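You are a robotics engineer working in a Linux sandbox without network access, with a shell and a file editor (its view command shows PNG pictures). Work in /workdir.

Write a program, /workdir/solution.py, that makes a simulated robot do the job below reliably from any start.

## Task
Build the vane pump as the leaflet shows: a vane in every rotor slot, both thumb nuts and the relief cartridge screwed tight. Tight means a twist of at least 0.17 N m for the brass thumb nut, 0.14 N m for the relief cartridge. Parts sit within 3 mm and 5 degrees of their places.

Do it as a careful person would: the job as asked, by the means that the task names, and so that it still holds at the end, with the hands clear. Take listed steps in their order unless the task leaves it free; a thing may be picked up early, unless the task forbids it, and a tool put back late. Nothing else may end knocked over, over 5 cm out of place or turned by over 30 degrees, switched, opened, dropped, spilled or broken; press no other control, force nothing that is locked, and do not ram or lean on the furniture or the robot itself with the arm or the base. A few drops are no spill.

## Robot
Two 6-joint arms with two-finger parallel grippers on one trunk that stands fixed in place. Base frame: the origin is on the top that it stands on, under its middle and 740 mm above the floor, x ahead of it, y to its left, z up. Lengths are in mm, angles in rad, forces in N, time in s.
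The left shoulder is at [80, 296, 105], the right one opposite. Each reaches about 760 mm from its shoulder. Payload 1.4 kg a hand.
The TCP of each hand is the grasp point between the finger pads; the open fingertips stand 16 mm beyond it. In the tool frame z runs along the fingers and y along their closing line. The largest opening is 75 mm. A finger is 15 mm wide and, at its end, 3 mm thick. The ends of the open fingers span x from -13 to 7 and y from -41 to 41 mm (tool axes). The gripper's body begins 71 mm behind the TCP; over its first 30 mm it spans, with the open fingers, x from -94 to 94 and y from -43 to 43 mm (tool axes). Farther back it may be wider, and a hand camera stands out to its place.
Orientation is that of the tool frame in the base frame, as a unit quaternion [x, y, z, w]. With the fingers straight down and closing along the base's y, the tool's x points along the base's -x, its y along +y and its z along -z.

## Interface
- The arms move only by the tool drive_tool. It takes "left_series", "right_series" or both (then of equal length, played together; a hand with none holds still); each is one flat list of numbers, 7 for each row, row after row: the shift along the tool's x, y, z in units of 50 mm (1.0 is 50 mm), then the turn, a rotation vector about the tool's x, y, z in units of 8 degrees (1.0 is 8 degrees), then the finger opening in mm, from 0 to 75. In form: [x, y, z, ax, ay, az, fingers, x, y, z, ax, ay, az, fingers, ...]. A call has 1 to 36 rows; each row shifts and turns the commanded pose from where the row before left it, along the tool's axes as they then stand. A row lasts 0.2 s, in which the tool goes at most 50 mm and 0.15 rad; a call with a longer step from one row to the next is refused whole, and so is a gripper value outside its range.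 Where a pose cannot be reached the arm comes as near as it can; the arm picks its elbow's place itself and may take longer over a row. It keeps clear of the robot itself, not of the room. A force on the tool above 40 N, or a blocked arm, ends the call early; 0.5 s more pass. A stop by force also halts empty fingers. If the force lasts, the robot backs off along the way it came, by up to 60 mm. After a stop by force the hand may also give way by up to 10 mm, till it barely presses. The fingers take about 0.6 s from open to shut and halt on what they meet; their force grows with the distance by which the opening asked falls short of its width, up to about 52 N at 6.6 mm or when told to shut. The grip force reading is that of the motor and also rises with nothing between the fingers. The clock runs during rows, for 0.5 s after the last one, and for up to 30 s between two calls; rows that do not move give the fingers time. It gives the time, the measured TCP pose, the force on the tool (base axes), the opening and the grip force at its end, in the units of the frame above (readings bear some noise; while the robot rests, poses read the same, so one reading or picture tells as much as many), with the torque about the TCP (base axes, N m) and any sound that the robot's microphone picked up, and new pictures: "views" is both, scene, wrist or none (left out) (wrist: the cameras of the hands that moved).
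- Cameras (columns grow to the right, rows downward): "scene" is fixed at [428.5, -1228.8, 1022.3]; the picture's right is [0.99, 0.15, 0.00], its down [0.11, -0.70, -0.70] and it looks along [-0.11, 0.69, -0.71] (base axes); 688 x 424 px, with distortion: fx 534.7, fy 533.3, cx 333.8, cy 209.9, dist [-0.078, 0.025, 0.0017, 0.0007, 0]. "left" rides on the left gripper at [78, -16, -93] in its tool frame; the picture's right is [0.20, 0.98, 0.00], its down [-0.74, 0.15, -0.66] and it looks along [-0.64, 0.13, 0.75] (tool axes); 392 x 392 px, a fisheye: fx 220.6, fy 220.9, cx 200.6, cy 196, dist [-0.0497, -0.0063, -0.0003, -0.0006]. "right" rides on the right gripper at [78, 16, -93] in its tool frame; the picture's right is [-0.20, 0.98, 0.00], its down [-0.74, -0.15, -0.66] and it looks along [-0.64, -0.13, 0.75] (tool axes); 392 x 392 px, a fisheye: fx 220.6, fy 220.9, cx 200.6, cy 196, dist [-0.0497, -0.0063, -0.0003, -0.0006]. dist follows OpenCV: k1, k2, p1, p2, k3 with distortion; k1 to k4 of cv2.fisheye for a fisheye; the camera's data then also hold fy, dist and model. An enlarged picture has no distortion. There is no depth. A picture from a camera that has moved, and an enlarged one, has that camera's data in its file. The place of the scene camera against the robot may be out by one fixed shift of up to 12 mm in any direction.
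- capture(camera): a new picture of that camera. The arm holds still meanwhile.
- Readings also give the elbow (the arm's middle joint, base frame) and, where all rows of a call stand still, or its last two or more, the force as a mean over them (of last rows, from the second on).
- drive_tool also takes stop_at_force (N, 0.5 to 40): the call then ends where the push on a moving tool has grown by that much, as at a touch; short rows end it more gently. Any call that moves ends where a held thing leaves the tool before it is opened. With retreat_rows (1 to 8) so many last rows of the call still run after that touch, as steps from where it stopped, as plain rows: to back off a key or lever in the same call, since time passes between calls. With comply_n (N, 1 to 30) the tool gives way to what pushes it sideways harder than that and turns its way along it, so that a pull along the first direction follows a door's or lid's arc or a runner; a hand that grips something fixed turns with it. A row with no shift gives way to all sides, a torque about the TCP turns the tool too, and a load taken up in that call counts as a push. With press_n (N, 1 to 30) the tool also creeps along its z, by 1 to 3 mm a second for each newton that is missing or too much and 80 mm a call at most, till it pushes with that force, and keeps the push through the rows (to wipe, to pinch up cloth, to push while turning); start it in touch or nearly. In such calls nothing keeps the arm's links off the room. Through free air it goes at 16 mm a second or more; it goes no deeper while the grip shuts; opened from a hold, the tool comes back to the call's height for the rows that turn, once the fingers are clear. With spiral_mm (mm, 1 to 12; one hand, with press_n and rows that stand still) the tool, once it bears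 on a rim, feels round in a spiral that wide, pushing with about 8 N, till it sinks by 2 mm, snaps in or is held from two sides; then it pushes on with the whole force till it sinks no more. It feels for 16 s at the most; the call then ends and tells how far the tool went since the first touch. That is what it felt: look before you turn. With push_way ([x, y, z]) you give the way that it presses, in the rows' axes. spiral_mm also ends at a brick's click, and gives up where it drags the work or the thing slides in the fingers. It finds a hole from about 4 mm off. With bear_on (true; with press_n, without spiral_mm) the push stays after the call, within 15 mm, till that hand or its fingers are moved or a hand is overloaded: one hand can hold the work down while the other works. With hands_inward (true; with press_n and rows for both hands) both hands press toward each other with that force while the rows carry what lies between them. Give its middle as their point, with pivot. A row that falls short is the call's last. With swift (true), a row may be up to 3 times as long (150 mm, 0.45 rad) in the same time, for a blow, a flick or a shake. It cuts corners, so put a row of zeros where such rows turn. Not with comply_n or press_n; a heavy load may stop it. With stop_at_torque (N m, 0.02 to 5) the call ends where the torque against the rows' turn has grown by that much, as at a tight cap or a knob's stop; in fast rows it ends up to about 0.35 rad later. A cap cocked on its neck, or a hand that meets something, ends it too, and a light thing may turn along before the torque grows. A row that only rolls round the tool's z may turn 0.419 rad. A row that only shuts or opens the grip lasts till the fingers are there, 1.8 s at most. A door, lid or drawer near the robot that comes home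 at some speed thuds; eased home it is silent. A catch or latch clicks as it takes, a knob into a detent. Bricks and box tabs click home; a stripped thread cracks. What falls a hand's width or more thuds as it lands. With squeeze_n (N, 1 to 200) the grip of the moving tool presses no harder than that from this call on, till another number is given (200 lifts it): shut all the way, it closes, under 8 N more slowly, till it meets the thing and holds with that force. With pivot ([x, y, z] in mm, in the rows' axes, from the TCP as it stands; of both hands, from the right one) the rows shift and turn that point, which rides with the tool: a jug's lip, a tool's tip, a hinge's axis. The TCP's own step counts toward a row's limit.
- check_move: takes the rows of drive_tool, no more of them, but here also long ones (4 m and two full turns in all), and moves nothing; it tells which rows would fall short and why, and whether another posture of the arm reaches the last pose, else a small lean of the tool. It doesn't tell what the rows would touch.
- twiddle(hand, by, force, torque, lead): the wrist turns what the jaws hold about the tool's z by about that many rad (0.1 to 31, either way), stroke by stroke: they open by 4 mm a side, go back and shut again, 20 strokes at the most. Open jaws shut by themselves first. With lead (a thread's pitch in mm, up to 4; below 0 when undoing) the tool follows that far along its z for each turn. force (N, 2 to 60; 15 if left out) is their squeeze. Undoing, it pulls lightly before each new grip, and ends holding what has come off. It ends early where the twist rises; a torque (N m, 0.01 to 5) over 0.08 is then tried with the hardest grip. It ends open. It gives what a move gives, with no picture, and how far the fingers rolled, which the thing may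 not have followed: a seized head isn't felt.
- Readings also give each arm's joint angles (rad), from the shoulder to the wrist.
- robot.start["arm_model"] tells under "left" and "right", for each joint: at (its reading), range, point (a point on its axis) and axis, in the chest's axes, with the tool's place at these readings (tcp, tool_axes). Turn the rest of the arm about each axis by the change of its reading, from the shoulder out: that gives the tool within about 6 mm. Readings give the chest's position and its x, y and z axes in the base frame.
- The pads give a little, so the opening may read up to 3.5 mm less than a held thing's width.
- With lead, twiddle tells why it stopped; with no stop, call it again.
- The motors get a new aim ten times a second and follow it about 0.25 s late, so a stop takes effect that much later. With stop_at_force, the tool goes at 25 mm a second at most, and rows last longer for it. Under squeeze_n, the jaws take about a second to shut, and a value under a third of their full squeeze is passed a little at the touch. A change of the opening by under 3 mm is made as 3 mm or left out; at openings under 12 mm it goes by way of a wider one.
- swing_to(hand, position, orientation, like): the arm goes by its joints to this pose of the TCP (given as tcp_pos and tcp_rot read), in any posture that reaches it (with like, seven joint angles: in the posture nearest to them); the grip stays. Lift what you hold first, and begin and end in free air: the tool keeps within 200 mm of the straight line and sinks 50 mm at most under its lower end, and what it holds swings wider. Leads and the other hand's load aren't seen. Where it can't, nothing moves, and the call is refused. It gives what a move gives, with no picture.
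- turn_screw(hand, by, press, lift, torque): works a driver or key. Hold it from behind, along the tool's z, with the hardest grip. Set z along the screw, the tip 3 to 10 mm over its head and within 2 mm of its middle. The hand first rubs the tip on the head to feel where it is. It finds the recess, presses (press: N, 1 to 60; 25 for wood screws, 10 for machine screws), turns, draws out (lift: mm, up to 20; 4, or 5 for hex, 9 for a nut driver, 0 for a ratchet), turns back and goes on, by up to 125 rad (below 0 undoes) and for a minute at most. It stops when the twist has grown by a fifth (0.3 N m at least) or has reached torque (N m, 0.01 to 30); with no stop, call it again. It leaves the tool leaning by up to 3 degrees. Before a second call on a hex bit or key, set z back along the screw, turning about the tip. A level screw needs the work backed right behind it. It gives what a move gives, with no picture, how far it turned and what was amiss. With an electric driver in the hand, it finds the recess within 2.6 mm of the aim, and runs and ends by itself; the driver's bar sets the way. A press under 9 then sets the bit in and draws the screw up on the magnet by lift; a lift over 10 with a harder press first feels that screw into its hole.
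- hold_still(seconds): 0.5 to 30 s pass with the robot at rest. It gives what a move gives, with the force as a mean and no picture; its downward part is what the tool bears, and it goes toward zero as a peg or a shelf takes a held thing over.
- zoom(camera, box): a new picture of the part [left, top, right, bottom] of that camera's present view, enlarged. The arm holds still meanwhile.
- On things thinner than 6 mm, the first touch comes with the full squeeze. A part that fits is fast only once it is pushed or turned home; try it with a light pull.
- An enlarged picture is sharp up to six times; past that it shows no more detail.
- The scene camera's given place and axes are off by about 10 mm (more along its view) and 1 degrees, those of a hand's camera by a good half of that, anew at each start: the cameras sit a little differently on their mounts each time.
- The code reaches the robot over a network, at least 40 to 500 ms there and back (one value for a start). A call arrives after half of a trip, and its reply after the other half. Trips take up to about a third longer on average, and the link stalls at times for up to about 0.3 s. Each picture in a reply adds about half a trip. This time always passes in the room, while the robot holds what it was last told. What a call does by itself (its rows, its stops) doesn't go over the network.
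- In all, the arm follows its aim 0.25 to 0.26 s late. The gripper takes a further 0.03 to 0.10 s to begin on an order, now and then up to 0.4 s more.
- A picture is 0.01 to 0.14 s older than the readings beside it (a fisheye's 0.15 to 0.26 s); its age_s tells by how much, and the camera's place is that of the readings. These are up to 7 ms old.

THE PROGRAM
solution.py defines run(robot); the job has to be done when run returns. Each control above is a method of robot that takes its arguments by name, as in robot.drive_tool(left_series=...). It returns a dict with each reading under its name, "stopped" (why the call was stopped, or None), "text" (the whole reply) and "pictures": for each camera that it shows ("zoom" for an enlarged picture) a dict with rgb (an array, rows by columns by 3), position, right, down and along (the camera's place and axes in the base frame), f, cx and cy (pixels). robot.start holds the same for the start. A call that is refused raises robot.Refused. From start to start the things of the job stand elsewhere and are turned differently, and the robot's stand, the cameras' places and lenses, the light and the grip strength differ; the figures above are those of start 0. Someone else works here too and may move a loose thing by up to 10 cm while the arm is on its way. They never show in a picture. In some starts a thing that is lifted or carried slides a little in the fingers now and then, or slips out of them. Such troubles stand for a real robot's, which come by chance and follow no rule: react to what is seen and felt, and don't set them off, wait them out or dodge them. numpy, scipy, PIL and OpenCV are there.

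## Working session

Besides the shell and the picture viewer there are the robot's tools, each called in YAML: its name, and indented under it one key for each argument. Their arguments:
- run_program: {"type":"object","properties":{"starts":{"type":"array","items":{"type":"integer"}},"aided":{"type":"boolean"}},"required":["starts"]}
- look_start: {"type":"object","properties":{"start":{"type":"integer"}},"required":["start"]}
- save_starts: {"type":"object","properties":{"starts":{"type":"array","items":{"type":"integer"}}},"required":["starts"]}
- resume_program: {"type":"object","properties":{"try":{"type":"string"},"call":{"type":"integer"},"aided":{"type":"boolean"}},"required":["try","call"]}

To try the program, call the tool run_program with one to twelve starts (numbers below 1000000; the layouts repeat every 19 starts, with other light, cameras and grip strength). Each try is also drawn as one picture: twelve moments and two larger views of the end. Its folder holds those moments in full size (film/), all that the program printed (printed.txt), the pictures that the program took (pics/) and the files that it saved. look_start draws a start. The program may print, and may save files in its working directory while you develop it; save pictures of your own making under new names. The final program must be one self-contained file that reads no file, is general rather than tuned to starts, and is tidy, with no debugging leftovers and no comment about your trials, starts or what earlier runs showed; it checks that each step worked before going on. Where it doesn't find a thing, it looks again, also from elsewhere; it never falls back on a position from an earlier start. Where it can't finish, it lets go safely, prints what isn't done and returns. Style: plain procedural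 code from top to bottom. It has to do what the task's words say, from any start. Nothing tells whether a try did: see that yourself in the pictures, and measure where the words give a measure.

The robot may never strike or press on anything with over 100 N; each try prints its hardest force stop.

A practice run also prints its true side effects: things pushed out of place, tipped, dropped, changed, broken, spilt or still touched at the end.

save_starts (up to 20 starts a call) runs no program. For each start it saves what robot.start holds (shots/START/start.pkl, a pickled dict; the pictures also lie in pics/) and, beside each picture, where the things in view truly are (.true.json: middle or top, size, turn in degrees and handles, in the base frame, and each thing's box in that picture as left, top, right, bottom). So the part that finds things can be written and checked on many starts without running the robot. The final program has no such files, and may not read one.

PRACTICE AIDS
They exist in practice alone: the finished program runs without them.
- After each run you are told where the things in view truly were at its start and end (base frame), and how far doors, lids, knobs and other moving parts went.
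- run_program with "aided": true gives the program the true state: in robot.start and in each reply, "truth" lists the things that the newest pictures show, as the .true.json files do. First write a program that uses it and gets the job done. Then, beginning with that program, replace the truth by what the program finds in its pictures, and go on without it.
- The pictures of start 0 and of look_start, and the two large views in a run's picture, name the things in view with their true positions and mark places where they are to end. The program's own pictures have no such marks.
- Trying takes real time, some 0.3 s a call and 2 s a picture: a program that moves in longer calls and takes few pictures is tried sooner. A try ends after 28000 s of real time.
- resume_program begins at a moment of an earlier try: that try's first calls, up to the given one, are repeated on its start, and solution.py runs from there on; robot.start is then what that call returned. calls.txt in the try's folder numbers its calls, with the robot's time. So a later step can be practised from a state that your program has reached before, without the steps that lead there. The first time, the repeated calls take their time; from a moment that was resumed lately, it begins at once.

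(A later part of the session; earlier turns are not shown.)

```bash
cd /workdir; cat src/a_geo.py src/b_shapes.py src/c_vision.py
```

```text
import os

os.environ.setdefault('OPENBLAS_NUM_THREADS', '1')

from itertools import islice, product
from math import cos, sin

import cv2
import numpy as np
from numpy.linalg import inv, norm
from scipy.optimize import linear_sum_assignment
from scipy.spatial import ConvexHull, cKDTree
from scipy.spatial.transform import Rotation

cv2.setNumThreads(1)
PI = np.pi
DEG = PI / 180
UP = np.array([0., 0., 1.])


class Record:
    """A few named values."""

    def __init__(self, **values):
        vars(self).update(values)


class Trouble(Exception):
    """A step did not work."""


# ---------------------------------------------------------------- poses

def pose(p=(0, 0, 0), turn=(0, 0, 0)):
    """A 4 x 4 pose from a place and a rotation vector."""
    T = np.eye(4)
    T[:3, :3] = cv2.Rodrigues(np.array(turn, float))[0]
    T[:3, 3] = p
    return T


def shift(x=0., y=0., z=0.):
    return np.array([[1, 0, 0, x], [0, 1, 0, y], [0, 0, 1, z], [0, 0, 0, 1.]])


def rot_x(a):
    return np.array([[1, 0, 0, 0], [0, cos(a), -sin(a), 0], [0, sin(a), cos(a), 0], [0, 0, 0, 1.]])


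def rot_y(a):
    return np.array([[cos(a), 0, sin(a), 0], [0, 1, 0, 0], [-sin(a), 0, cos(a), 0], [0, 0, 0, 1.]])


def rot_z(a):
    return np.array([[cos(a), -sin(a), 0, 0], [sin(a), cos(a), 0, 0], [0, 0, 1, 0], [0, 0, 0, 1.]])


def twist(T):
    """The six numbers (place, rotation vector) that pose() makes T from."""
    R = T[:3, :3]
    w = np.array([R[2, 1] - R[1, 2], R[0, 2] - R[2, 0], R[1, 0] - R[0, 1]]) / 2
    s, c = norm(w), (np.trace(R) - 1) / 2
    if c < 0 and s < 1e-3:
        return np.r_[T[:3, 3], cv2.Rodrigues(R)[0].ravel()]
    return np.r_[T[:3, 3], w * (np.arctan2(s, c) / s if s > 1e-12 else 1)]


def moved(T, points):
    return np.asarray(points, float) @ T[:3, :3].T + T[:3, 3]


def yaw_of(T):
    return np.arctan2(T[1, 0] - T[0, 1], T[0, 0] + T[1, 1])


def tilt_of(T):
    return np.arccos(np.clip(T[2, 2], -1, 1))


def wrap(a, period=2 * PI):
    return (a + period / 2) % period - period / 2


def unit(v):
    return v / (norm(v, axis=-1, keepdims=True) + 1e-12)


def blend(A, B, s):
    """The pose at the share s of the straight way from A to B."""
    d = twist(inv(A) @ B) * s
    return A @ pose(d[:3], d[3:])


# ---------------------------------------------------------------- shapes
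# A shape is a list of convex solids and a table of short pieces of its edges. A row of the table
# holds the piece's middle, the way to its end, the normals of the two faces that meet there, a flag
# for a crease (other edges show only where they are the outline), and how deep in a hole it lies.

def edge_rows(a, b, n1, n2, crease, step, sunk=0.):
    n = max(1, int(round(norm(b - a) / step)))
    points = a + (b - a) * ((np.arange(n) + 0.5) / n)[:, None]
    return np.c_[points, np.tile(np.r_[(b - a) / (2 * n), n1, n2, crease, sunk], (n, 1))]


def solid(*levels, step=2.):
    """The convex solid round some (outline, height) levels."""
    points = np.vstack([np.c_[outline, np.full(len(outline), z)] for outline, z in levels])
    hull = ConvexHull(points)
    planes, rows = hull.equations, []
    for i, k in product(range(len(planes)), range(3)):
        j = hull.neighbors[i, k]
        flat = planes[i, :3] @ planes[j, :3]
        if j > i and flat < 0.9999:
            a, b = points[np.delete(hull.simplices[i], k)]
            rows.append(edge_rows(a, b, planes[i, :3], planes[j, :3], flat < 0.8, step))
    planes = planes[np.unique(planes.round(3) + 0., axis=0, return_index=True)[1]]
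    return Record(solids=[(planes, points[hull.vertices])], edges=np.vstack(rows))


def mark(outline, z, normal=UP, step=2.):
    """A closed line on a face: a hole's rim or a print."""
    points = np.c_[outline, np.full(len(outline), z)]
    rows = [edge_rows(a, b, normal, normal, 1, step) for a, b in zip(points, np.roll(points, 1, 0))]
    return Record(solids=[], edges=np.vstack(rows))


def hole(rim, foot, z, depth, step=2.):
    """A hole in the level z whose bevel runs from the outline rim down to the outline foot."""
    points, rows = np.c_[foot, np.full(len(foot), z - depth)], []
    for a, b in zip(points, np.roll(points, -1, 0)):
        normal = unit(unit(np.cross(UP, b - a)) + 0.8 * UP)
        rows.append(edge_rows(a, b, normal, normal, 1, step, depth))
    return joined(mark(rim, z, step=step), Record(solids=[], edges=np.vstack(rows)))


def unmarked(shape):
    """The shape as something that only hides what lies behind it."""
    return Record(solids=shape.solids, edges=shape.edges[:0])


def placed(T, shape):
    R, e = T[:3, :3], shape.edges
    edges = np.c_[moved(T, e[:, :3]), e[:, 3:6] @ R.T, e[:, 6:9] @ R.T, e[:, 9:12] @ R.T, e[:, 12:]]
    back = inv(T)
    return Record(solids=[(planes @ back, moved(T, corners)) for planes, corners in shape.solids], edges=edges)


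def joined(*shapes):
    return Record(solids=[s for shape in shapes for s in shape.solids],
                  edges=np.vstack([np.zeros((0, 14))] + [shape.edges for shape in shapes]))


def corners_of(shape):
    return np.vstack([corners for _, corners in shape.solids])


def circle(r, n=24, x=0., y=0., phase=0.):
    a = phase + np.arange(n) * 2 * PI / n
    return np.c_[x + r * np.cos(a), y + r * np.sin(a)]


def rectangle(length, width, x=0., y=0.):
    return np.array([[1, 1], [-1, 1], [-1, -1], [1, -1]]) * [length / 2, width / 2] + [x, y]


def bevelled(outline, z0, z1, bevel, step=2.):
    """A prism with bevelled top and bottom edges; outline(inset) gives its outline."""
    return solid((outline(bevel), z0), (outline(0), z0 + bevel), (outline(0), z1 - bevel), (outline(bevel), z1),
                 step=step)


def capped(outline, z0, z1, bevel, step=2.):
    """A prism with a bevelled top edge."""
    return solid((outline(0), z0), (outline(0), z1 - bevel), (outline(bevel), z1), step=step)


def prism(outline, z0, z1, step=2.):
    return solid((outline, z0), (outline, z1), step=step)


def knurled(tips, valleys, teeth, z0, z1, bevel, step=2.):
    """A toothed wheel with bevelled ends; its solid is the core inside the teeth."""
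    star = circle(1, 2 * teeth)
    radii = np.tile([tips, valleys], teeth)[:, None]
    rings = np.array([np.c_[star * (radii - inset), np.full(len(star), z)]
                      for inset, z in ((bevel, z0), (0, z0 + bevel), (0, z1 - bevel), (bevel, z1))])
    ahead = np.roll(rings, -1, 1)
    sides = unit(np.cross(ahead[:-1] - rings[:-1], rings[1:] - rings[:-1]))
    faces = [np.tile(-UP, (len(star), 1)), *sides, np.tile(UP, (len(star), 1))]
    rows = [edge_rows(rings[k, i], ahead[k, i], faces[k][i], faces[k + 1][i], 1, step)
            for k, i in product(range(4), range(len(star)))]
    rows += [edge_rows(rings[1, i], rings[2, i], sides[1, i - 1], sides[1, i], 1, step) for i in range(0, len(star), 2)]
    core = bevelled(lambda i: circle(valleys - 0.03 - i, teeth, phase=PI / teeth), z0, z1, bevel)
    return Record(solids=core.solids, edges=np.vstack(rows))


def band(radius, z):
    """A line round a shaft."""
    points = np.c_[circle(radius + 0.05), np.full(24, z)]
    rows = [edge_rows(a, b, *[unit((a + b) * [1, 1, 0])] * 2, 1, 9) for a, b in zip(points, np.roll(points, 1, 0))]
    return Record(solids=[], edges=np.vstack(rows))


def hidden(eye, points, solids, slack=0.3):
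    """Which points are hidden from the eye by one of the solids."""
    span = norm(eye - points, axis=1)
    way = (eye - points) / span[:, None]
    out = np.zeros(len(points), bool)
    for planes, corners in solids:
        middle = corners.mean(0)
        radius = norm(corners - middle, axis=1).max()
        along = ((middle - points) * way).sum(1)
        near = np.flatnonzero(~out & (along > -radius)
                              & (((middle - points) ** 2).sum(1) - along ** 2 < radius ** 2))
        if len(near):
            rate = way[near] @ planes[:, :3].T
            t = -(points[near] @ planes[:, :3].T + planes[:, 3] + 0.02) / np.where(abs(rate) < 1e-9, 1e-9, rate)
            enter = np.where(rate < -1e-9, t, 0).max(1).clip(0)
            leave = np.minimum(np.where(rate >= -1e-9, t, np.inf).min(1), span[near])
            out[near] = leave - enter > slack
    return out


# ---------------------------------------------------------------- the things of the job
# The pump's frame lies on the table under the shaft, with x toward the relief port. A loose part's
# frame is in the middle of its underside as it is fitted, with x along its long side.

STUD_X, PORT_X = 40., 92.1
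BODY_TOP, PORT_FOOT, PORT_TOP, SHAFT_TOP, STUD_TOP = 44., 18.8, 33.5, 74.2, 95.6
PLATE_TOP = BODY_TOP + 8
RING_TOP = PLATE_TOP + 24
COVER_TOP = RING_TOP + 12
POCKETS = list(product((-60, -20, 20, 60), (-20, 20)))
IN_SLOT = [rot_z(k * PI / 4) @ shift(15.5) for k in range(8)]
IN_POCKET = [shift(x, y, 4) @ rot_z(PI / 2) for x, y in POCKETS]


def lozenge(grow):
    """The outline that body, plate, ring and cover share, grown by so much."""
    a = np.array([13.5, 41, 66]) * DEG
    r = np.array([10.6, 10.7, 10.9]) + grow
    quarter = np.r_[np.c_[STUD_X + r * np.cos(a), r * np.sin(a)], circle(30 + grow, 32, phase=PI / 32)[5:8]]
    return np.vstack([quarter * signs for signs in product((1, -1), repeat=2)])


def stud_holes(z):
    return joined(*[hole(circle(4.47, 16, x), circle(3.48, 16, x), z, 1) for x in (-STUD_X, STUD_X)])


def pump_shape():
    base = 8.05
    bits = [bevelled(lambda i: rectangle(200.2 - 2 * i, 100.2 - 2 * i, 25), 0, 8, 1.7, 3),
            capped(lambda i: lozenge(4.2 - i), base, BODY_TOP, 1.5),
            capped(lambda i: circle(6.85 - i), BODY_TOP + 0.05, 51.5, 0.6),
            capped(lambda i: rectangle(9.05 - 2 * i, 9.05 - 2 * i), BODY_TOP, SHAFT_TOP, 1.24),
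            capped(lambda i: rectangle(36.2 - 2 * i, 28 - 2 * i, 58), base, 29.8, 3),
            prism(rectangle(34, 36, PORT_X), base, PORT_TOP),
            hole(circle(7.68, 24, PORT_X), circle(6.55, 24, PORT_X), PORT_TOP, 1.15),
            mark(rectangle(70.1, 14.05, 62.15, -38.1), base)]
    for side in (-1, 1):
        bits.append(capped(lambda i: circle(3 - i, 16, side * STUD_X), BODY_TOP + 0.05, STUD_TOP, 1))
        bits += [prism(circle(4.5, 6, 25 + end * 88.3, side * 39.2), base, 10.1) for end in (-1, 1)]
        plug = joined(prism(circle(12.1, 6, phase=PI / 6), 28, 42.25), capped(lambda i: circle(8.95 - i), 42.3, 49.15, 0.9))
        bits.append(placed(pose((0, 0, 24.85), (-side * PI / 2, 0, 0)), plug))
    return joined(*bits)


def plate_shape():
    bits = [bevelled(lambda i: lozenge(-i), 0, 8, 0.45), stud_holes(8),
            hole(circle(8.8, 16, phase=PI / 16), circle(7.8, 16, phase=PI / 16), 8, 1)]
    for k in range(4):
        a = (45 + 90 * k + np.linspace(-24, 24, 5)) * DEG
        arc = np.c_[np.cos(a), np.sin(a)]
        bits.append(mark(np.r_[15.47 * arc, 19.5 * arc[::-1]], 8))
    return joined(*bits)


def ring_shape():
    bore = circle(1, 36)
    return joined(capped(lambda i: lozenge(-i), 0, 24, 0.5), stud_holes(24),
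                  hole(bore * [26.5, 23.1], bore * [25.5, 22.1], 24, 1))


def cover_shape():
    sleeves = [mark(circle(r / np.cos(PI / 12), 12, x, phase=PI / 12), 12.05)
               for r in (5, 6) for x in (-STUD_X, STUD_X)]
    return joined(prism(lozenge(0), 0, 12), *sleeves)


def rotor_shape():
    def land(inset):
        half, r = 2.29 + inset, 21 - inset
        a = np.linspace(-1, 1, 4) * (PI / 8 - np.arcsin(half / r))
        return np.r_[[[half / sin(PI / 8), 0]], r * np.c_[np.cos(a), np.sin(a)]]

    hub = capped(lambda i: circle((9 - i) / cos(PI / 8), 8, phase=PI / 8), 0, 24, 0.82, 1.5)
    shape = joined(hub, *[placed(rot_z((k + 0.5) * PI / 4), capped(land, 0, 24, 0.82, 1.5)) for k in range(8)])
    shape.edges = shape.edges[shape.edges[:, 2] > 0.5]
    return shape


def vane_shape():
    return bevelled(lambda i: np.r_[rectangle(11 - 2 * i, 3), rectangle(10, 4 - 2 * i)], 0, 24, 0.5, 1.5)


def holder_shape():
    pockets = [hole(rectangle(6.4, 13.6, x, y), rectangle(4.8, 12, x, y), 12, 0.8, 1.5) for x, y in POCKETS]
    return joined(prism(rectangle(160, 70), 0, 12, 4), *pockets)


def block_shape():
    return joined(prism(rectangle(50, 50), 0, 18, 3), mark(circle(7.5), 18))


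def nut_shape():
    return joined(knurled(12.5, 11.84, 24, 2.94, 13, 0.34), unmarked(prism(circle(6), 0, 2.9)),
                  hole(circle(3.79, 16), circle(3.35, 16), 13.05, 0.44))


def cartridge_shape():
    return joined(bevelled(lambda i: circle(6 - i), 0, 19, 1.23), band(5.95, 5.52), band(5.95, 6.53),
                  unmarked(prism(circle(10), 16, 24)), knurled(13, 12.27, 20, 23.94, 41.94, 0.5))


def leaflet_shape():
    """The frame is in the middle of the sheet's lower edge, with x to the reader's right."""
    prints = [mark(rectangle(137, 68, 100.5, 46), 0.05, step=10), mark(rectangle(400, 88, 0, 227), 0.05, step=14)]
    sheet = joined(prism(rectangle(420, 302, 0, 151), -2, 0, 10), *prints)
    return joined(placed(rot_x(60.8 * DEG), sheet), prism(rectangle(420, 200, 0, 101), 0, 2, 10))


# Cuts through a finger: z, x of the front, y of the pad, y of the outer face, x of the back.
FINGER = np.array([(16, 5.3, 0, 2.2, -5.7), (14.44, 5.1, 0, 3.12, -7.5), (1.85, 5.05, 0.05, 5.37, -18.8),
                   (-11.47, 5.3, 0.84, 7.6, -30.9), (-40, 5.5, 2.25, 19.36, -53.8), (-64, 5.5, 3, 25, -75)])


def fingers_shape(opening):
    """Both fingers in the tool frame; only their outlines count as edges."""
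    bits = []
    for side, k in product((-1, 1), range(len(FINGER) - 1)):
        bit = solid(*[((np.array([[front, pad], [front, outer], [back, pad + 1], [back, pad]]) + [0, opening / 2])
                       * [1, side], z) for z, front, pad, outer, back in FINGER[k:k + 2]], step=1.5)
        e = bit.edges
        e[:, 12] = 0
        bit.edges = e[((abs(e[:, 5]) > 1e-3) | (e[:, 2] > 15)) & (e[:, 2] > -40)]
        bits.append(bit)
    return joined(*bits)


def kind_of(name, shape, period=2 * PI, **more):
    """A kind of thing. It looks the same after a turn by period; blocks are the corners of its bulk."""
    usual = dict(name=name, shape=shape, period=period, blocks=[corners_of(shape)], rest=0., spins=[np.eye(4)],
                 radius=norm(corners_of(shape)[:, :2], axis=1).max(), upright=None, turned=np.eye(4), makeshift=(),
                 tolerance=(0.6, 1.8, 0.02, 0.014), drop=0., proud=3., tight=0.)
    return Record(**{**usual, **more})


def lying(kind, turned, **more):
    """The same kind of thing on its side; turned takes it there."""
    shape = placed(turned, kind.shape)
    same = {name: vars(kind)[name] for name in ('weight', 'tolerance', 'entry', 'drop')}
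    return kind_of(kind.name, shape, upright=kind, turned=turned, rest=-corners_of(shape)[:, 2].min(), **same, **more)


PUMP = kind_of('pump body', pump_shape())
PUMP.blocks = [corners for _, corners in PUMP.shape.solids if corners[:, 2].max() > 11 or np.ptp(corners[:, 0]) > 50]
LEAFLET = kind_of('leaflet', leaflet_shape())
HOLDER = kind_of('vane holder', holder_shape(), PI)
HOLDER.blocks = [corners_of(joined(HOLDER.shape, prism(rectangle(124, 51), 12, 28)))]
BLOCK = kind_of('cartridge holder', block_shape(), PI / 2)

# A part weighs weight (N). It is gripped with the fingertips at the height tip of its frame, closing
# along its y turned by one of turns, where it is width wide; makeshift are further grips (place along
# x, turn, width) that only serve to bring it nearer. spins are turns that shift its teeth. It begins to
# go on at the height entry over its seat, lined up within tolerance (sideways, in height, in tilt and
# in turn). It is let go at the height drop, and then stands no more than proud over its seat. If it has
# a thread, it is tight at the twist tight (N m).
FLANKS = np.array([0, 11.25, -11.25, 22.5, -22.5, 180, 191.25, 168.75, 202.5, 157.5]) * DEG
OFF_MIDDLE = [(x, turn, 60) for x in (-14, 14) for turn in np.array([0, 28, -28, 180, 208, 152]) * DEG]
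LOBES = [(x, turn, 80 - 1.2 * abs(x)) for x in (-40, -28, 28, 40) for turn in FLANKS]
ASKEW = ([(0, turn * DEG, 31) for turn in (22, -22, 202, 158)]
         + [(-12, turn * DEG, 44) for turn in (75, 90, 105, -75, -90, -105)])
PLATE = kind_of('port plate', plate_shape(), PI, weight=2.4, tip=2., turns=FLANKS, width=60, makeshift=OFF_MIDDLE,
                entry=STUD_TOP - BODY_TOP)
ROTOR = kind_of('rotor', rotor_shape(), PI / 4, weight=1.8, tip=8., turns=(np.arange(8) + 0.5) * PI / 4, width=42,
                entry=SHAFT_TOP - PLATE_TOP)
RING = kind_of('cam ring', ring_shape(), PI, weight=3.7, tip=7., turns=FLANKS, width=60, makeshift=OFF_MIDDLE,
               entry=STUD_TOP - PLATE_TOP)
VANE = kind_of('vane', vane_shape(), PI, weight=0., tip=15., turns=(0, PI), width=4, entry=24., drop=14., proud=5.,
               makeshift=[(0, -PI / 2, 11), (0, PI / 2, 11)], tolerance=(0.55, 1.8, 0.02, 0.03))
COVER = kind_of('cover', cover_shape(), PI, weight=0.6, tip=3., turns=FLANKS, width=60, makeshift=OFF_MIDDLE + LOBES,
                entry=STUD_TOP - RING_TOP)
NUT = kind_of('thumb nut', nut_shape(), PI / 12, weight=0.4, tip=3.5, turns=np.arange(12) * PI / 6, width=25,
              spins=[rot_z(a * DEG) for a in (0, 5, -5)], entry=STUD_TOP - COVER_TOP, drop=7., proud=10.,
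              tight=0.17, tolerance=(0.6, 1.8, 0.02, 0.1))
CARTRIDGE = kind_of('relief cartridge', cartridge_shape(), PI / 10, weight=0.8, tip=28., turns=np.arange(10) * PI / 5,
                    width=26, spins=[rot_z(a * DEG) for a in (0, 6, -6)], entry=PORT_TOP - PORT_FOOT, drop=6.,
                    proud=8.5, tight=0.14, tolerance=(0.7, 1.8, 0.02, 0.1))
LYING_CARTRIDGE = lying(CARTRIDGE, rot_y(PI / 2) @ shift(0, 0, -33), tip=-7., turns=(0, PI), width=26,
                        spins=[rot_x(a * DEG) for a in (0, 6, -6)], makeshift=ASKEW)


# ---------------------------------------------------------------- fitting shapes to pictures
# A view is an enlarged picture (which has no distortion) with the pose of its camera.

def make_view(picture, camera):
    rgb = np.asarray(picture['rgb'])[..., :3]
    return Record(rgb=rgb, T=camera, f=picture['f'], centre=np.array([picture['cx'], picture['cy']]), edges=None)


def slopes(rgb):
    """How steeply the colour changes at each pixel, and in which direction."""
    smooth = cv2.GaussianBlur(np.asarray(rgb, np.float32), (0, 0), 0.7)
    gx, gy = (cv2.Scharr(smooth, cv2.CV_32F, dx, 1 - dx, scale=1 / 32) for dx in (1, 0))
    xx, xy, yy = (gx * gx).sum(2), (gx * gy).sum(2), (gy * gy).sum(2)
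    return np.sqrt(np.hypot(xx - yy, 2 * xy)), 0.5 * np.arctan2(2 * xy, xx - yy)


def project(view, points):
    d = (points - view.T[:3, 3]) @ view.T[:3, :3]
    return view.centre + view.f * d[..., :2] / np.maximum(d[..., 2:], 1e-3)


def in_picture(view, uv, margin=2):
    return ((uv > margin) & (uv < np.array(view.rgb.shape[1::-1]) - 1 - margin)).all(-1)


def sample(image, uv):
    """The image's values at a list or a grid of places."""
    uv = np.asarray(uv, np.float32)
    if uv.ndim == 2:
        grid = np.resize(uv, (len(uv) // 1000 + 1, 1000, 2))
        return sample(image, grid).reshape(-1, *image.shape[2:])[:len(uv)]
    return cv2.remap(image, uv[..., 0], uv[..., 1], cv2.INTER_LINEAR, borderMode=cv2.BORDER_REPLICATE)


def seen_edges(eye, shape, T, screens=()):
    """The rows of the shape's edge table that show to the eye when the shape is at T."""
    back = inv(T)
    e = shape.edges
    to_eye = unit(moved(back, eye) - e[:, :3])
    a, b = (to_eye * e[:, 6:9]).sum(1), (to_eye * e[:, 9:12]).sum(1)
    e = e[(a * b < 0) | ((e[:, 12] > 0) & (a > 0.08) & (b > 0.08))]
    e = e[~hidden(moved(back, eye), e[:, :3] + 3 * e[:, 13:] * unit(moved(back, eye) - e[:, :3]), shape.solids)]
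    return e[~hidden(eye, moved(T, e[:, :3]), [s for screen in screens for s in screen.solids])]


def picture_edges(view):
    """The edge points of the picture, with their normals and how clear each is (0 to 1)."""
    if view.edges is None:
        size, angle = slopes(view.rgb)
        grain = max(2., 3 * np.percentile(size[::3, ::3], 35))
        j, i = np.nonzero((size > grain) & (size > 0.3 * cv2.dilate(size, np.ones((5, 5)))))
        uv, normals = np.c_[i, j].astype(float), np.c_[np.cos(angle[j, i]), np.sin(angle[j, i])]
        left, right = (sample(size, (uv + s * normals)) for s in (-1, 1))
        mid = size[j, i]
        peak = (mid > left) & (mid >= right) & in_picture(view, uv)
        uv += normals * (0.5 * (left - right) / np.minimum(left + right - 2 * mid, -1e-6))[:, None]
        clear = (mid[peak] - 0.8 * grain) / (mid[peak] + 0.8 * grain)
        view.edges = Record(uv=uv[peak], normals=normals[peak], clear=clear, tree=cKDTree(uv[peak]))
    return view.edges


def pair_edges(view, rows, T, reach):
    """Pairs the edge rows of a shape at T with the picture's edge points within reach pixels."""
    points = moved(T, rows[:, :3])
    uv = project(view, points)
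    along = project(view, points + rows[:, 3:6] @ T[:3, :3].T) - uv
    half = norm(along, axis=1)
    across = unit(along[:, ::-1] * [1, -1])
    edges = picture_edges(view)
    lists = edges.tree.query_ball_point(uv, np.hypot(half, reach))
    i = np.repeat(np.arange(len(uv)), [len(near) for near in lists])
    j = np.concatenate([[], *lists]).astype(int)
    d = edges.uv[j] - uv[i]
    agree = (edges.normals[j] * across[i]).sum(1) ** 2
    keep = (abs((d * along[i]).sum(1)) <= half[i] ** 2) & (agree > 0.8)
    i, j, d, agree = i[keep], j[keep], d[keep], agree[keep]
    to_camera = inv(view.T) @ T
    c = moved(to_camera, rows[:, :3])
    pull = np.c_[across, -(across * c[:, :2]).sum(1) / c[:, 2]] * view.f / c[:, 2:] @ to_camera[:3, :3]
    return Record(J=np.c_[pull, np.cross(rows[:, :3], pull)], length=2 * half, row=i, point=j,
                  offset=(d * across[i]).sum(1), clear=edges.clear[j] * np.minimum(1, 8 * (agree - 0.8)))


def pair_weights(pairs, moves, width):
    """How much each pair counts once the rows have moved across themselves by so many pixels."""
    near = np.exp(-0.5 * ((pairs.offset - moves[pairs.row]) / width) ** 2)
    weights = pairs.clear * near / (np.bincount(pairs.point, near)[pairs.point] + 0.15)
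    claimed = np.bincount(pairs.row, weights, len(moves))
    return weights / np.maximum(claimed / (pairs.length + 0.5), 1)[pairs.row]


def fit(sights, T, spread, widths=(5, 3, 2, 1.3, 0.9, 0.7), anchor=None):
    """Moves a thing from T till its edges lie on those of the pictures.

    A sight is a view, the thing's shape in it, and the shapes that may hide it there.
    spread is how far (mm and rad, in the shape's axes) it may plausibly be from the anchor, or
    from T. The result holds the pose and its covariance, the length in pixels of the edges that
    should show, and the share of them that was found.
    """
    anchor = T if anchor is None else anchor
    prior = np.diag(1 / np.asarray(spread, float) ** 2)
    result = Record(T=T, score=0., length=0., cov=inv(prior))
    for width in widths:
        paired = []
        for view, shape, screens in sights:
            rows = seen_edges(view.T[:3, 3], shape, T, screens)
            rows = rows[in_picture(view, project(view, moved(T, rows[:, :3])))]
            if len(rows):
                paired.append(pair_edges(view, rows, T, 3 * width + 1))
        if not paired:
            return result
        length = sum(pairs.length.sum() for pairs in paired)
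        noise = width ** 2 * max(5., length / 150)
        away, step = twist(inv(anchor) @ T), np.zeros(6)
        for _ in range(6):
            info, push = prior, -prior @ away
            for pairs in paired:
                weights = pair_weights(pairs, pairs.J @ step, width) / noise
                info = info + (pairs.J.T * np.bincount(pairs.row, weights, len(pairs.J))) @ pairs.J
                push = push + pairs.J.T @ np.bincount(pairs.row, weights * pairs.offset, len(pairs.J))
            step = np.linalg.solve(info, push)
        T = T @ pose(step[:3], step[3:])
        found = sum(pair_weights(pairs, pairs.J @ step, 0.6).sum() for pairs in paired)
        result = Record(T=T, score=found / length, length=length, cov=inv(info))
    return result


def top_view(view, centre, half, z, grain):
    """The picture as seen from above on the level z, and which of its pixels are real."""
    ticks = np.arange(-int(half / grain), int(half / grain) + 1) * grain
    x, y = np.meshgrid(centre[0] + ticks, centre[1] + ticks)
    uv = project(view, np.dstack([x, y, np.full_like(x, z)]))
    shrink = grain * view.f / norm(view.T[:3, 3] - [*centre[:2], z])
    rgb = cv2.GaussianBlur(view.rgb, (0, 0), 0.35 * shrink) if shrink > 1.5 else view.rgb
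    return sample(rgb, uv.clip(-9, 2000)), in_picture(view, uv)


def direction_maps(rgb, real):
    """For each of 12 directions, how clearly an edge of that direction runs near each pixel."""
    size, angle = slopes(rgb)
    ridge = size > 0.75 * cv2.dilate(size, np.ones((3, 3)))
    clear = np.maximum(size - 1.5, 0) * ridge * real
    clear = clear / (clear + 6)
    maps = []
    for k in range(12):
        m = (clear * np.cos(angle - k * PI / 12) ** 12).astype(np.float32)
        m = cv2.GaussianBlur(cv2.dilate(m, np.ones((2, 2)), anchor=(k % 2, k % 2)), (0, 0), 0.9)
        maps.append(m - 0.5 * cv2.blur(m, (15, 15)))
    return maps


def search(view, shape, T, radius, turns, grain, screens=(), keep=3):
    """The best poses for the shape within radius of T, level with it and turned by one of turns."""
    eye = view.T[:3, 3]
    corners = moved(T, corners_of(shape))
    z = corners[:, 2].mean()
    layouts = []
    for turn in turns:
        U = pose(T[:3, 3], (0, 0, turn)) @ shift(*-T[:3, 3]) @ T
        rows = seen_edges(eye, shape, U, screens)
        rows = rows[::len(rows) // 250 + 1]
        ends = [moved(U, rows[:, :3] + s * rows[:, 3:6]) - eye for s in (0, 0.1)]
        a, b = (eye[:2] + e[:, :2] * (z - eye[2]) / np.minimum(e[:, 2:], -1) for e in ends)
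        directions = np.round(np.arctan2((a - b)[:, 0], (b - a)[:, 1]) / (PI / 12)).astype(int) % 12
        layouts.append((U, np.round((a - T[:2, 3]) / grain).astype(int).clip(-300, 300), directions))
    r = int(radius / grain) + 1
    n = r + max(abs(cells).max(initial=0) for _, cells, _ in layouts) + 1
    maps = direction_maps(*top_view(view, T[:2, 3], (n + 0.5) * grain, z, grain))
    scores = np.zeros((len(layouts), 2 * r + 1, 2 * r + 1), np.float32)
    for score, (_, cells, directions) in zip(scores, layouts):
        for (i, j), k in zip(cells + n - r, directions):
            score += maps[k][j:j + 2 * r + 1, i:i + 2 * r + 1]
        score /= max(len(cells), 1)
    best = []
    for _ in range(keep):
        k, j, i = np.unravel_index(scores.argmax(), scores.shape)
        best.append((scores[k, j, i], shift((i - r) * grain, (j - r) * grain) @ layouts[k][0]))
        scores[max(k - 2, 0):k + 3, max(j - 4, 0):j + 5, max(i - 4, 0):i + 5] = -1
    return best
```

```bash
cd /workdir; cat src/d_arm.py src/e_plan.py
```

```text
# ---------------------------------------------------------------- the arms
# Joints, from the shoulder out: swing, shoulder, elbow, wrist pitch, wrist yaw, roll.

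LOWEST = np.array([-2.5, -1.5, 0.32, -1.5, -1.5, -2.02])
HIGHEST = np.array([2.5, 2.0, 3.0, 1.505, 1.5, 2.02])
AXES = (2, 1, 1, 1, 0, 2)
UPPER_ARM, FOREARM, WRIST, HAND = 264., (245., 60.), 74., np.array([44., 0., 166.3])
FRICTION = np.array([5.5, 15.5, 12.5, 8.5, 9.5, 10.5]) / 1000  # how far a joint trails its command
BACKLASH = np.array([2.7, 1., 0.1, 1.1, 2., 2.2]) / 1000
STIFFNESS = np.array([80., 80., 80., 10., 10., 10.]) * 1000  # N mm / rad
DOWN = rot_y(PI)

world = Record()


def other_arm(arm):
    return world.arms[arm is world.arms[0]]


def link_poses(arm, q):
    """The frames of the six joints, and last that of the tool."""
    frames = [shift(*arm.base) @ rot_z(q[0])]
    frames.append(frames[-1] @ shift(20) @ rot_y(q[1]))
    frames.append(frames[-1] @ shift(0, 0, UPPER_ARM) @ rot_y(q[2] - PI / 2))
    frames.append(frames[-1] @ shift(FOREARM[0], 0, FOREARM[1]) @ rot_y(q[3] - PI / 2))
    frames.append(frames[-1] @ shift(0, 0, -WRIST) @ rot_x(q[4]))
    frames.append(frames[-1] @ rot_z(q[5]))
    return frames + [frames[-1] @ DOWN @ shift(*HAND)]


def tool_pose(arm, q):
    return link_poses(arm, q)[-1]


def joints_for(arm, T):
    """The joint angles that put the tool at T; not numbers where the arm is too short."""
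    w = T[:3, 3] - T[:3, :3] @ HAND - arm.base
    swing = np.arctan2(w[1], w[0])
    M = rot_z(-swing) @ T @ DOWN
    pitch = np.arctan2(M[0, 2], M[2, 2])
    out, up = np.hypot(w[0], w[1]) - 20 + WRIST * sin(pitch), w[2] + WRIST * cos(pitch)
    fore = np.hypot(*FOREARM)
    bend = (out ** 2 + up ** 2 - UPPER_ARM ** 2 - fore ** 2) / (2 * UPPER_ARM * fore)
    if abs(bend) > 1:
        return np.full(6, np.nan)
    bend = np.arccos(bend)
    shoulder = np.arctan2(out, up) - np.arctan2(fore * sin(bend), UPPER_ARM + fore * cos(bend))
    elbow = bend + np.arctan2(FOREARM[1], FOREARM[0])
    return np.array([swing, shoulder, elbow, pitch + PI - shoulder - elbow,
                     -np.arcsin(np.clip(M[1, 2], -1, 1)), np.arctan2(M[1, 0], M[1, 1])])


def joint_torques(frames, point, force, first=0):
    """What a force at a point of the arm, beyond joint number first, does to the joints up to it."""
    levers = np.array([point - F[:3, 3] for F in frames[:6]])
    axes = np.array([F[:3, k] for F, k in zip(frames, AXES)])
    return (np.cross(levers, force) * axes).sum(1) * (np.arange(6) <= first)


def joint_errors(arm, q, belief=None):
    """How far the true joint angles lie from those read: six offsets, and sag under the arm's weight."""
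    errors = (world.belief if belief is None else belief)[arm.slots]
    frames = link_poses(arm, q)
    weights = [(1, (frames[1] + frames[2])[:3, 3] / 2, 12), (2, (frames[2] + frames[3])[:3, 3] / 2, 10),
               (4, frames[4][:3, 3], 9), (5, moved(frames[6], (-30, 0, -100)), 9)]
    load = sum(joint_torques(frames, point, -weight * UP, joint) for joint, point, weight in weights) / 1000
    return errors[:6] + load * [0, errors[6], errors[7], errors[8], errors[8], 0]


def true_joints(arm, belief=None):
    return arm.read - arm.play + joint_errors(arm, arm.read, belief)


def hand_pose(arm, belief=None):
    return tool_pose(arm, true_joints(arm, belief))


def slack(arm, q):
    """How far the true angles q are from the nearest stop of a joint; below zero beyond it."""
    if np.isnan(q[0]):
        return -1.
    errors = world.belief[arm.slots]
    read = q - errors[:6] - np.array([0, 8, 0, 0, 0, 0]) * errors[6] - np.array([0, 0, 5.6, 0, 0, 0]) * errors[7]
    return min((read - LOWEST).min(), (HIGHEST - read).min(), (q - LOWEST).min() + 0.015, (HIGHEST - q).min() + 0.015)


def camera_pose(picture):
    axes = np.c_[picture['right'], picture['down'], picture['along']]
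    return pose(picture['position'], Rotation.from_matrix(axes).as_rotvec())


def read_joints(arm, reply):
    """The joint angles of a reply, refined by the place of the tool that comes with them."""
    j = reply[arm.name + '_joint angles']
    T = tool_pose(arm, [-arm.side * j[0], j[1], j[3], j[4], arm.side * (j[5] - PI / 2), arm.side * j[6]])
    T[:3, 3] += 0.7 * (reply[arm.name + '_tcp_pos'] - T[:3, 3])
    return joints_for(arm, T)


def take_reading(reply):
    world.reply = reply
    for arm in world.arms:
        q = read_joints(arm, reply)
        arm.play = np.clip(arm.play + q - arm.read, -BACKLASH, BACKLASH)
        arm.read, arm.width = q, reply[arm.name + '_width']
    return reply


def new_arm(name, side, start):
    arm = Record(name=name, side=side, base=np.round(start['chest position']) + [60, 300 * side, 0], grip=75.,
                 held=None, doubt=25., lessons=[], failures=[], play=np.zeros(6), bias=np.zeros(6), heading=np.zeros(6),
                 friction=FRICTION.copy(), lens=start['pictures'][name], slots=slice(3, 12) if side > 0 else slice(12, 21))
    arm.read = arm.aim = read_joints(arm, start)
    arm.mount = inv(tool_pose(arm, arm.read)) @ camera_pose(arm.lens)
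    return arm


def row_between(T, U, opening):
    d = twist(inv(T) @ U)
    return [round(float(x), 7) for x in (*d[:3] / 50, *d[3:] / (8 * DEG), opening)]


def send(arm, aims, grip=None, **options):
    """Commands these joint angles one after another, in as many rows as it takes."""
    arm.grip = arm.grip if grip is None else float(np.clip(grip, 0, 75))
    rows, T = [], tool_pose(arm, arm.aim)
    for aim in aims:
        aim = np.clip(aim, LOWEST - 0.025, HIGHEST + 0.025)
        d = twist(inv(T) @ tool_pose(arm, aim))
        n = int(max(norm(d[:3]) / 42, norm(d[3:]) / 0.13)) + 1
        for k in range(1, n + 1):
            U = tool_pose(arm, arm.aim + (aim - arm.aim) * k / n)
            rows.append(row_between(T, U, arm.grip))
            T = U
        arm.aim = aim
    for k in range(0, len(rows), 36):
        series = {arm.name + '_series': sum(rows[k:k + 36], [])}
        reply = take_reading(world.robot.drive_tool(**series, **options))
        if reply['stopped']:
            anchor(arm)
            raise Trouble('the %s arm was stopped: %s' % (arm.name, reply['stopped']))
    return reply


def anchor(arm):
    """Sets the command to where the arm is, for the robot changes it at a stop and in its own motions."""
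    arm.aim = arm.read.clip(LOWEST, HIGHEST)
    T = tool_pose(arm, arm.aim)
    try:
        world.robot.swing_to(hand=arm.name, position=T[:3, 3].tolist(), like=world.reply[arm.name + '_joint angles'],
                             orientation=Rotation.from_matrix(T[:3, :3]).as_quat().tolist())
    except world.robot.Refused:
        pass
    take_reading(world.robot.hold_still(seconds=0.5))


# ---------------------------------------------------------------- keeping clear of things
# An arm is taken as a set of balls (x, y, z, radius), and all else as convex solids whose faces
# look along BEARINGS.

BEARINGS = np.vstack([np.c_[circle(cos(a), n), np.full(n, sin(a))]
                      for a, n in ((0, 16), (29.2 * DEG, 8), (60 * DEG, 4), (PI / 2, 1))])
LEVERS = np.array([450, 450, 350, 260, 200, 110])  # how far a rad of each joint moves the hand
MARGIN = 14.
HOVER = 45.
CLUTTER = 30.  # loose things stay below this height


def bounds(points, yaw=0., grow=0.):
    normals = BEARINGS @ rot_z(yaw)[:3, :3].T
    return np.c_[normals, -(points @ normals.T).max(0) - grow]


def level_bounds(z):
    return np.tile([0, 0, 1, -z], (len(BEARINGS), 1))


def balls_between(a, b, radius, n):
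    return np.c_[np.linspace(a, b, n), np.full(n, radius)]


def moved_balls(T, balls):
    return np.c_[moved(T, balls[:, :3]), balls[:, 3]]


def ball_gap(a, b):
    return (norm(a[:, None, :3] - b[:, :3], axis=2) - a[:, 3:] - b[:, 3]).min()


def link_balls(frames):
    """Balls for the base and upper arm (the first seven), the forearm and the wrist."""
    base, shoulder, elbow, pitch, yaw = (F[:3, 3] for F in frames[:5])
    return np.vstack([[*base[:2], 85, 50], balls_between(shoulder, elbow, 46, 6), balls_between(elbow, pitch, 52, 6),
                      balls_between(pitch, yaw, 45, 2)])


def hand_balls(arm, opening, load=None):
    """Balls for the hand's body (the first 17), the fingers at this opening and the points of a load, in the tool frame."""
    rows = [[x, y, -76, 20] for x in (-74, -53, -32, -11) for y in (-27, 0, 27)]
    rows += [[-48, 0, -112, 40], [-44, 0, -152, 38], [15, 0, -106, 20], [50, 0, -102, 20], [*arm.mount[:3, 3], 24]]
    finger = [[x, y, -55, 8] for x in np.linspace(-88, 0, 9) for y in (7, 19)] + [[-66, 11, -46, 8]]
    for z in (14.8, 11, 6, 0, -7, -14, -22, -32, -43):
        front, pad, outer, back = (np.interp(-z, -FINGER[:, 0], column) for column in FINGER.T[1:])
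        for s in np.linspace(0, 1, int((front - back) / (4.5 + (16 - z) / 8)) + 2):
            r = max(1.2, (outer - pad) / 2 * (1 - 0.3 * s))
            finger.append([front - r / 2 + s * (back - front + r), pad + r, z, r])
    rows += [[x, side * (opening / 2 + y), z, r] for (x, y, z, r), side in product(finger, (-1, 1))]
    return np.vstack([rows] + ([] if load is None else [np.c_[load, np.zeros(len(load))]]))


def bulk_points(kind):
    """Points that fill the bulk of a thing."""
    corners = corners_of(kind.shape)
    ticks = [np.linspace(a, b, int((b - a) / 13) + 2) for a, b in zip(corners.min(0), corners.max(0))]
    points = np.array(list(product(*ticks)))
    points[:, :2] *= kind.radius / norm(points[:, :2], axis=1, keepdims=True).clip(kind.radius)
    return points


def room_for(arm, opening=None, but=(), floor=CLUTTER):
    """What the arm has to keep clear of, apart from the things in but."""
    mast = np.vstack([np.c_[circle(r, x=x), np.full(24, z)] for x, z, r in ((0, 70, 48), (-60, 700, 30), (-300, 700, 30))])
    solids = [level_bounds(floor), bounds(mast)]
    foot = corners_of(solid((rectangle(76, 204), 3), (circle(42), 60)))
    solids += [bounds(foot + a.base * [1, 1, 0]) for a in world.arms]
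    for thing in world.things:
        if thing not in but and thing.in_hand is None:
            solids += [bounds(moved(thing.T, corners), yaw_of(thing.T), thing.doubt) for corners in thing.kind.blocks]
    other = other_arm(arm)
    frames = link_poses(other, true_joints(other))
    load = None if arm.held in (None, *but) else moved(arm.held.in_hand, bulk_points(arm.held.kind))
    return Record(planes=np.vstack(solids).astype(np.float32).T,
                  hand=hand_balls(arm, arm.width if opening is None else opening, load),
                  other=np.r_[link_balls(frames), moved_balls(frames[6], hand_balls(other, other.width)[:17]),
                              [[*moved(frames[6], (-15, y, -20)), 42] for y in (-30, 30)]])


def solid_gaps(balls, room):
    balls = balls.astype(np.float32)
    depth = (balls[:, :3] @ room.planes[:3] + room.planes[3]).reshape(len(balls), -1, len(BEARINGS)).max(2)
    return (depth - balls[:, 3:]).min(0)


def gaps(arm, q, room, first=2):
    """How far the arm at q, from its ball number first on, is from each solid of the room, the other arm and itself."""
    frames = link_poses(arm, q)
    links, hand = link_balls(frames), moved_balls(frames[6], room.hand)
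    balls = np.r_[links[first:], hand]
    return np.r_[solid_gaps(balls, room), ball_gap(balls, room.other) - 40, ball_gap(hand, links[:6]) - 5]


def distance(a, b):
    return norm((a - b) * LEVERS)


def way_is_free(arm, a, b, room, ends):
    """Whether the straight way between joint angles keeps the margin, or gains it near the ends."""
    n = int(distance(a, b) / 14) + 2
    for k in sorted(range(n), key=lambda k: -(k & -k)):
        q = a + (b - a) * k / (n - 1)
        need = np.min([gap - 1.5 + 0.15 * max(distance(q, end) - 45, 0) for end, gap in ends], axis=0).clip(None, MARGIN)
        if (gaps(arm, q, room) < need).any():
            return False
    return True


def leaning(arm, T, otherwise):
    """The joint angles that put the tool at T, leaning it outward where they must."""
    outward = rot_z(np.arctan2(*(T[:3, 3] - arm.base)[1::-1]))
    for lean in np.arange(0, 0.9, 0.05):
        q = joints_for(arm, shift(*T[:3, 3]) @ outward @ rot_y(-lean) @ outward.T @ shift(*-T[:3, 3]) @ T)
        if slack(arm, q) > 0:
            return q
    return otherwise


def raised(arm, q, height):
    return leaning(arm, shift(0, 0, height) @ tool_pose(arm, q), q)


def backed(arm, T, rise=0.):
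    """The joint angles for the tool to hover over T."""
    return leaning(arm, shift(0, 0, rise) @ T @ shift(0, 0, -HOVER), joints_for(arm, T))


def permitted(arm, T, opening):
    """Whether the robot, which keeps clear of itself, lets the tool come down to T and move about there."""
    q = joints_for(arm, T)
    low, high = (p - joint_errors(arm, p) for p in (q, raised(arm, q, 60)))
    stops = [arm.aim, np.r_[0, high[1:]], high, low]
    poses = [tool_pose(arm, p) for a, b in zip(stops, stops[1:]) for p in np.linspace(a, b, 8, endpoint=False)]
    poses += [shift(x, y) @ tool_pose(arm, low) for x, y in circle(5, 4)]
    rows = [row_between(A, B, opening) for A, B in zip(poses, poses[1:])]
    text = world.robot.check_move(**{arm.name + '_series': sum(rows, [])})['text']
    short = text.split('(')[0].replace(',', ' ').split()
    return not any(str(len(rows) - k) in short for k in range(4))


def tucked(swing, roll=0.):
    return np.array([swing, -0.42, 1.82, 1.42, 0, roll])


def route(arm, goal, start=None):
    """Joint angles by way of which the arm gets to the goal, or None."""
    start = true_joints(arm) if start is None else start
    room = room_for(arm)
    ends = [(q, gaps(arm, q, room)) for q in (start, goal)]
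    stops = [[q, *(raised(arm, q, h) for h in (25, 55, 100)), tucked(q[0], q[5]), tucked(q[0])] for q in (start, goal)]
    lift = max(tool_pose(arm, q)[2, 3] for q in (start, goal))
    for q, own in zip((start, goal), stops):
        own += [raised(arm, q, lift + h - tool_pose(arm, q)[2, 3]) for h in (0, 25)]
    chance = np.random.default_rng(0)
    known = {}

    def free(a, b):
        key = a.tobytes() + b.tobytes()
        if key not in known:
            known[key] = way_is_free(arm, a, b, room, ends)
        return known[key]

    for _ in range(4):
        ways = [[start, a, b, goal] for a, b in product(*stops)]
        for way in sorted(ways, key=lambda way: sum(map(distance, way, way[1:]))):
            if free(*way[:2]) and free(*way[2:]) and free(*way[1:3]):
                return [b for a, b in zip(way, way[1:]) if distance(a, b) > 0.5]
        for own in stops:
            guesses = [own[chance.integers(len(own))] + chance.normal(0, [0.3, 0.3, 0.3, 0.3, 0.15, 0.6]) for _ in range(10)]
            own += [q for q in guesses if slack(arm, q) > 0]
    return None


# ---------------------------------------------------------------- moving
# The joints trail their command by their friction, so the command is put ahead by that much.

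def load_droop(arm, q):
    """How far the weight of the held thing pulls the joints from their command."""
    if arm.held is None:
        return 0
    frames = link_poses(arm, q)
    return joint_torques(frames, frames[6][:3, 3], -arm.held.kind.weight * UP, 5) / STIFFNESS


def follow(arm, path, grip=None, **options):
    """Moves through a list of true joint angles, a row for each."""
    aims, last = [], true_joints(arm)
    for q in path:
        arm.heading = np.where(abs(q - last) > 3e-4, np.sign(q - last), arm.heading)
        lead = arm.bias + arm.heading * (arm.friction + BACKLASH)
        aims.append(q - joint_errors(arm, q) - load_droop(arm, q) + lead)
        last = q
    return send(arm, aims, grip, **options)


def travel(arm, goal, grip=None):
    """Moves through free air to the true joint angles goal, and learns how the joints trail."""
    way = None if np.isnan(goal[0]) else route(arm, goal)
    if way is None:
        raise Trouble('the %s arm finds no free way' % arm.name)
    path, last_leg = [true_joints(arm)], np.zeros(6)
    for q in way:
        last_leg = q - path[-1]
        n = int(max(distance(path[-1], q) / 42, abs(last_leg).max() / 0.12)) + 2
        path += [path[-1] + last_leg * sin(PI / 2 * (k + 1) / (n + 1)) ** 2 / sin(PI / 2 * n / (n + 1)) ** 2
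                 for k in range(n)]
    follow(arm, path[1:] + [goal], grip)
    if abs(arm.read - arm.aim - load_droop(arm, goal)).max() > 0.06:
        anchor(arm)
        raise Trouble('the %s arm fell short' % arm.name)
    short = (goal - true_joints(arm)).clip(-0.012, 0.012) * (abs(last_leg) > 0.04)
    arm.bias = arm.bias + 0.12 * short
    arm.friction = (arm.friction + 0.06 * short * arm.heading).clip(0.6 * FRICTION, 1.5 * FRICTION)


def line(arm, T, step=10., grip=None, start=None, **options):
    """Moves the tool straight to T, by so many mm a row."""
    start = hand_pose(arm) if start is None else start
    d = twist(inv(start) @ T)
    n = int(max(norm(d[:3]), 80 * norm(d[3:])) / step) + 1
    path = [joints_for(arm, blend(start, T, k / n)) for k in range(1, n + 1)]
    if np.isnan(path).any():
        raise Trouble('a place is beyond the reach of the %s arm' % arm.name)
    return follow(arm, path + path[-1:], grip, **options)


def nudge(arm, step, boost=0., rows=2):
    """Moves some joints by small true angles and leaves the others slack."""
    heading = np.sign(step)
    arm.heading = np.where(heading, heading, arm.heading)
    lead = heading * (arm.friction * (1 + boost) + BACKLASH) - arm.play * abs(heading)
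    rest = arm.read + arm.bias - load_droop(arm, arm.read)
    return send(arm, [rest + lead + step * min(k + 1, rows - 1) / (rows - 1) for k in range(rows)])


JOINT_SETS = [np.flatnonzero(used) for used in product((0, 1), repeat=6) if 0 < sum(used) < 6]


def settle(arm, goal, point, tolerance, tries=10):
    """Nudges the joints till a point of the tool is where it would be at the true angles goal.

    tolerance is how far it may be off sideways and in height (mm), in tilt and in turn (rad).
    Returns the miss that is left, in tolerances.
    """
    frames = link_poses(arm, goal)
    axes = np.array([F[:3, k] for F, k in zip(frames, AXES)])
    levers = moved(frames[6], point) - [F[:3, 3] for F in frames[:6]]
    J = np.r_[np.cross(axes, levers).T, axes.T] / np.repeat(tolerance, (2, 1, 2, 1))[:, None]
    boost = np.zeros(6)
    for k in range(tries):
        before = true_joints(arm)
        miss = J @ (goal - before)
        if norm(miss) < 1 + (k / tries) ** 2:
            break
        if norm(miss) > 25:
            raise Trouble('the %s hand is far from where it was sent' % arm.name)
        plans = [(joints, np.linalg.lstsq(J[:, joints], miss, rcond=None)[0]) for joints in JOINT_SETS]
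        joints, angles = min(plans, key=lambda p: norm(J[:, p[0]] @ p[1] - miss) ** 2 + norm(J[:, p[0]] * 0.0012) ** 2
                             + (p[1] @ p[1]) * 300)
        step = np.zeros(6)
        step[joints] = angles
        nudge(arm, step, boost * (np.sign(step) == arm.heading))
        boost = np.where((true_joints(arm) - before) * step < 0.3 * step ** 2, boost + 0.2, 0)
    return norm(J @ (goal - true_joints(arm)))


def set_grip(arm, opening, **options):
    return send(arm, [arm.aim], opening, **options)
```

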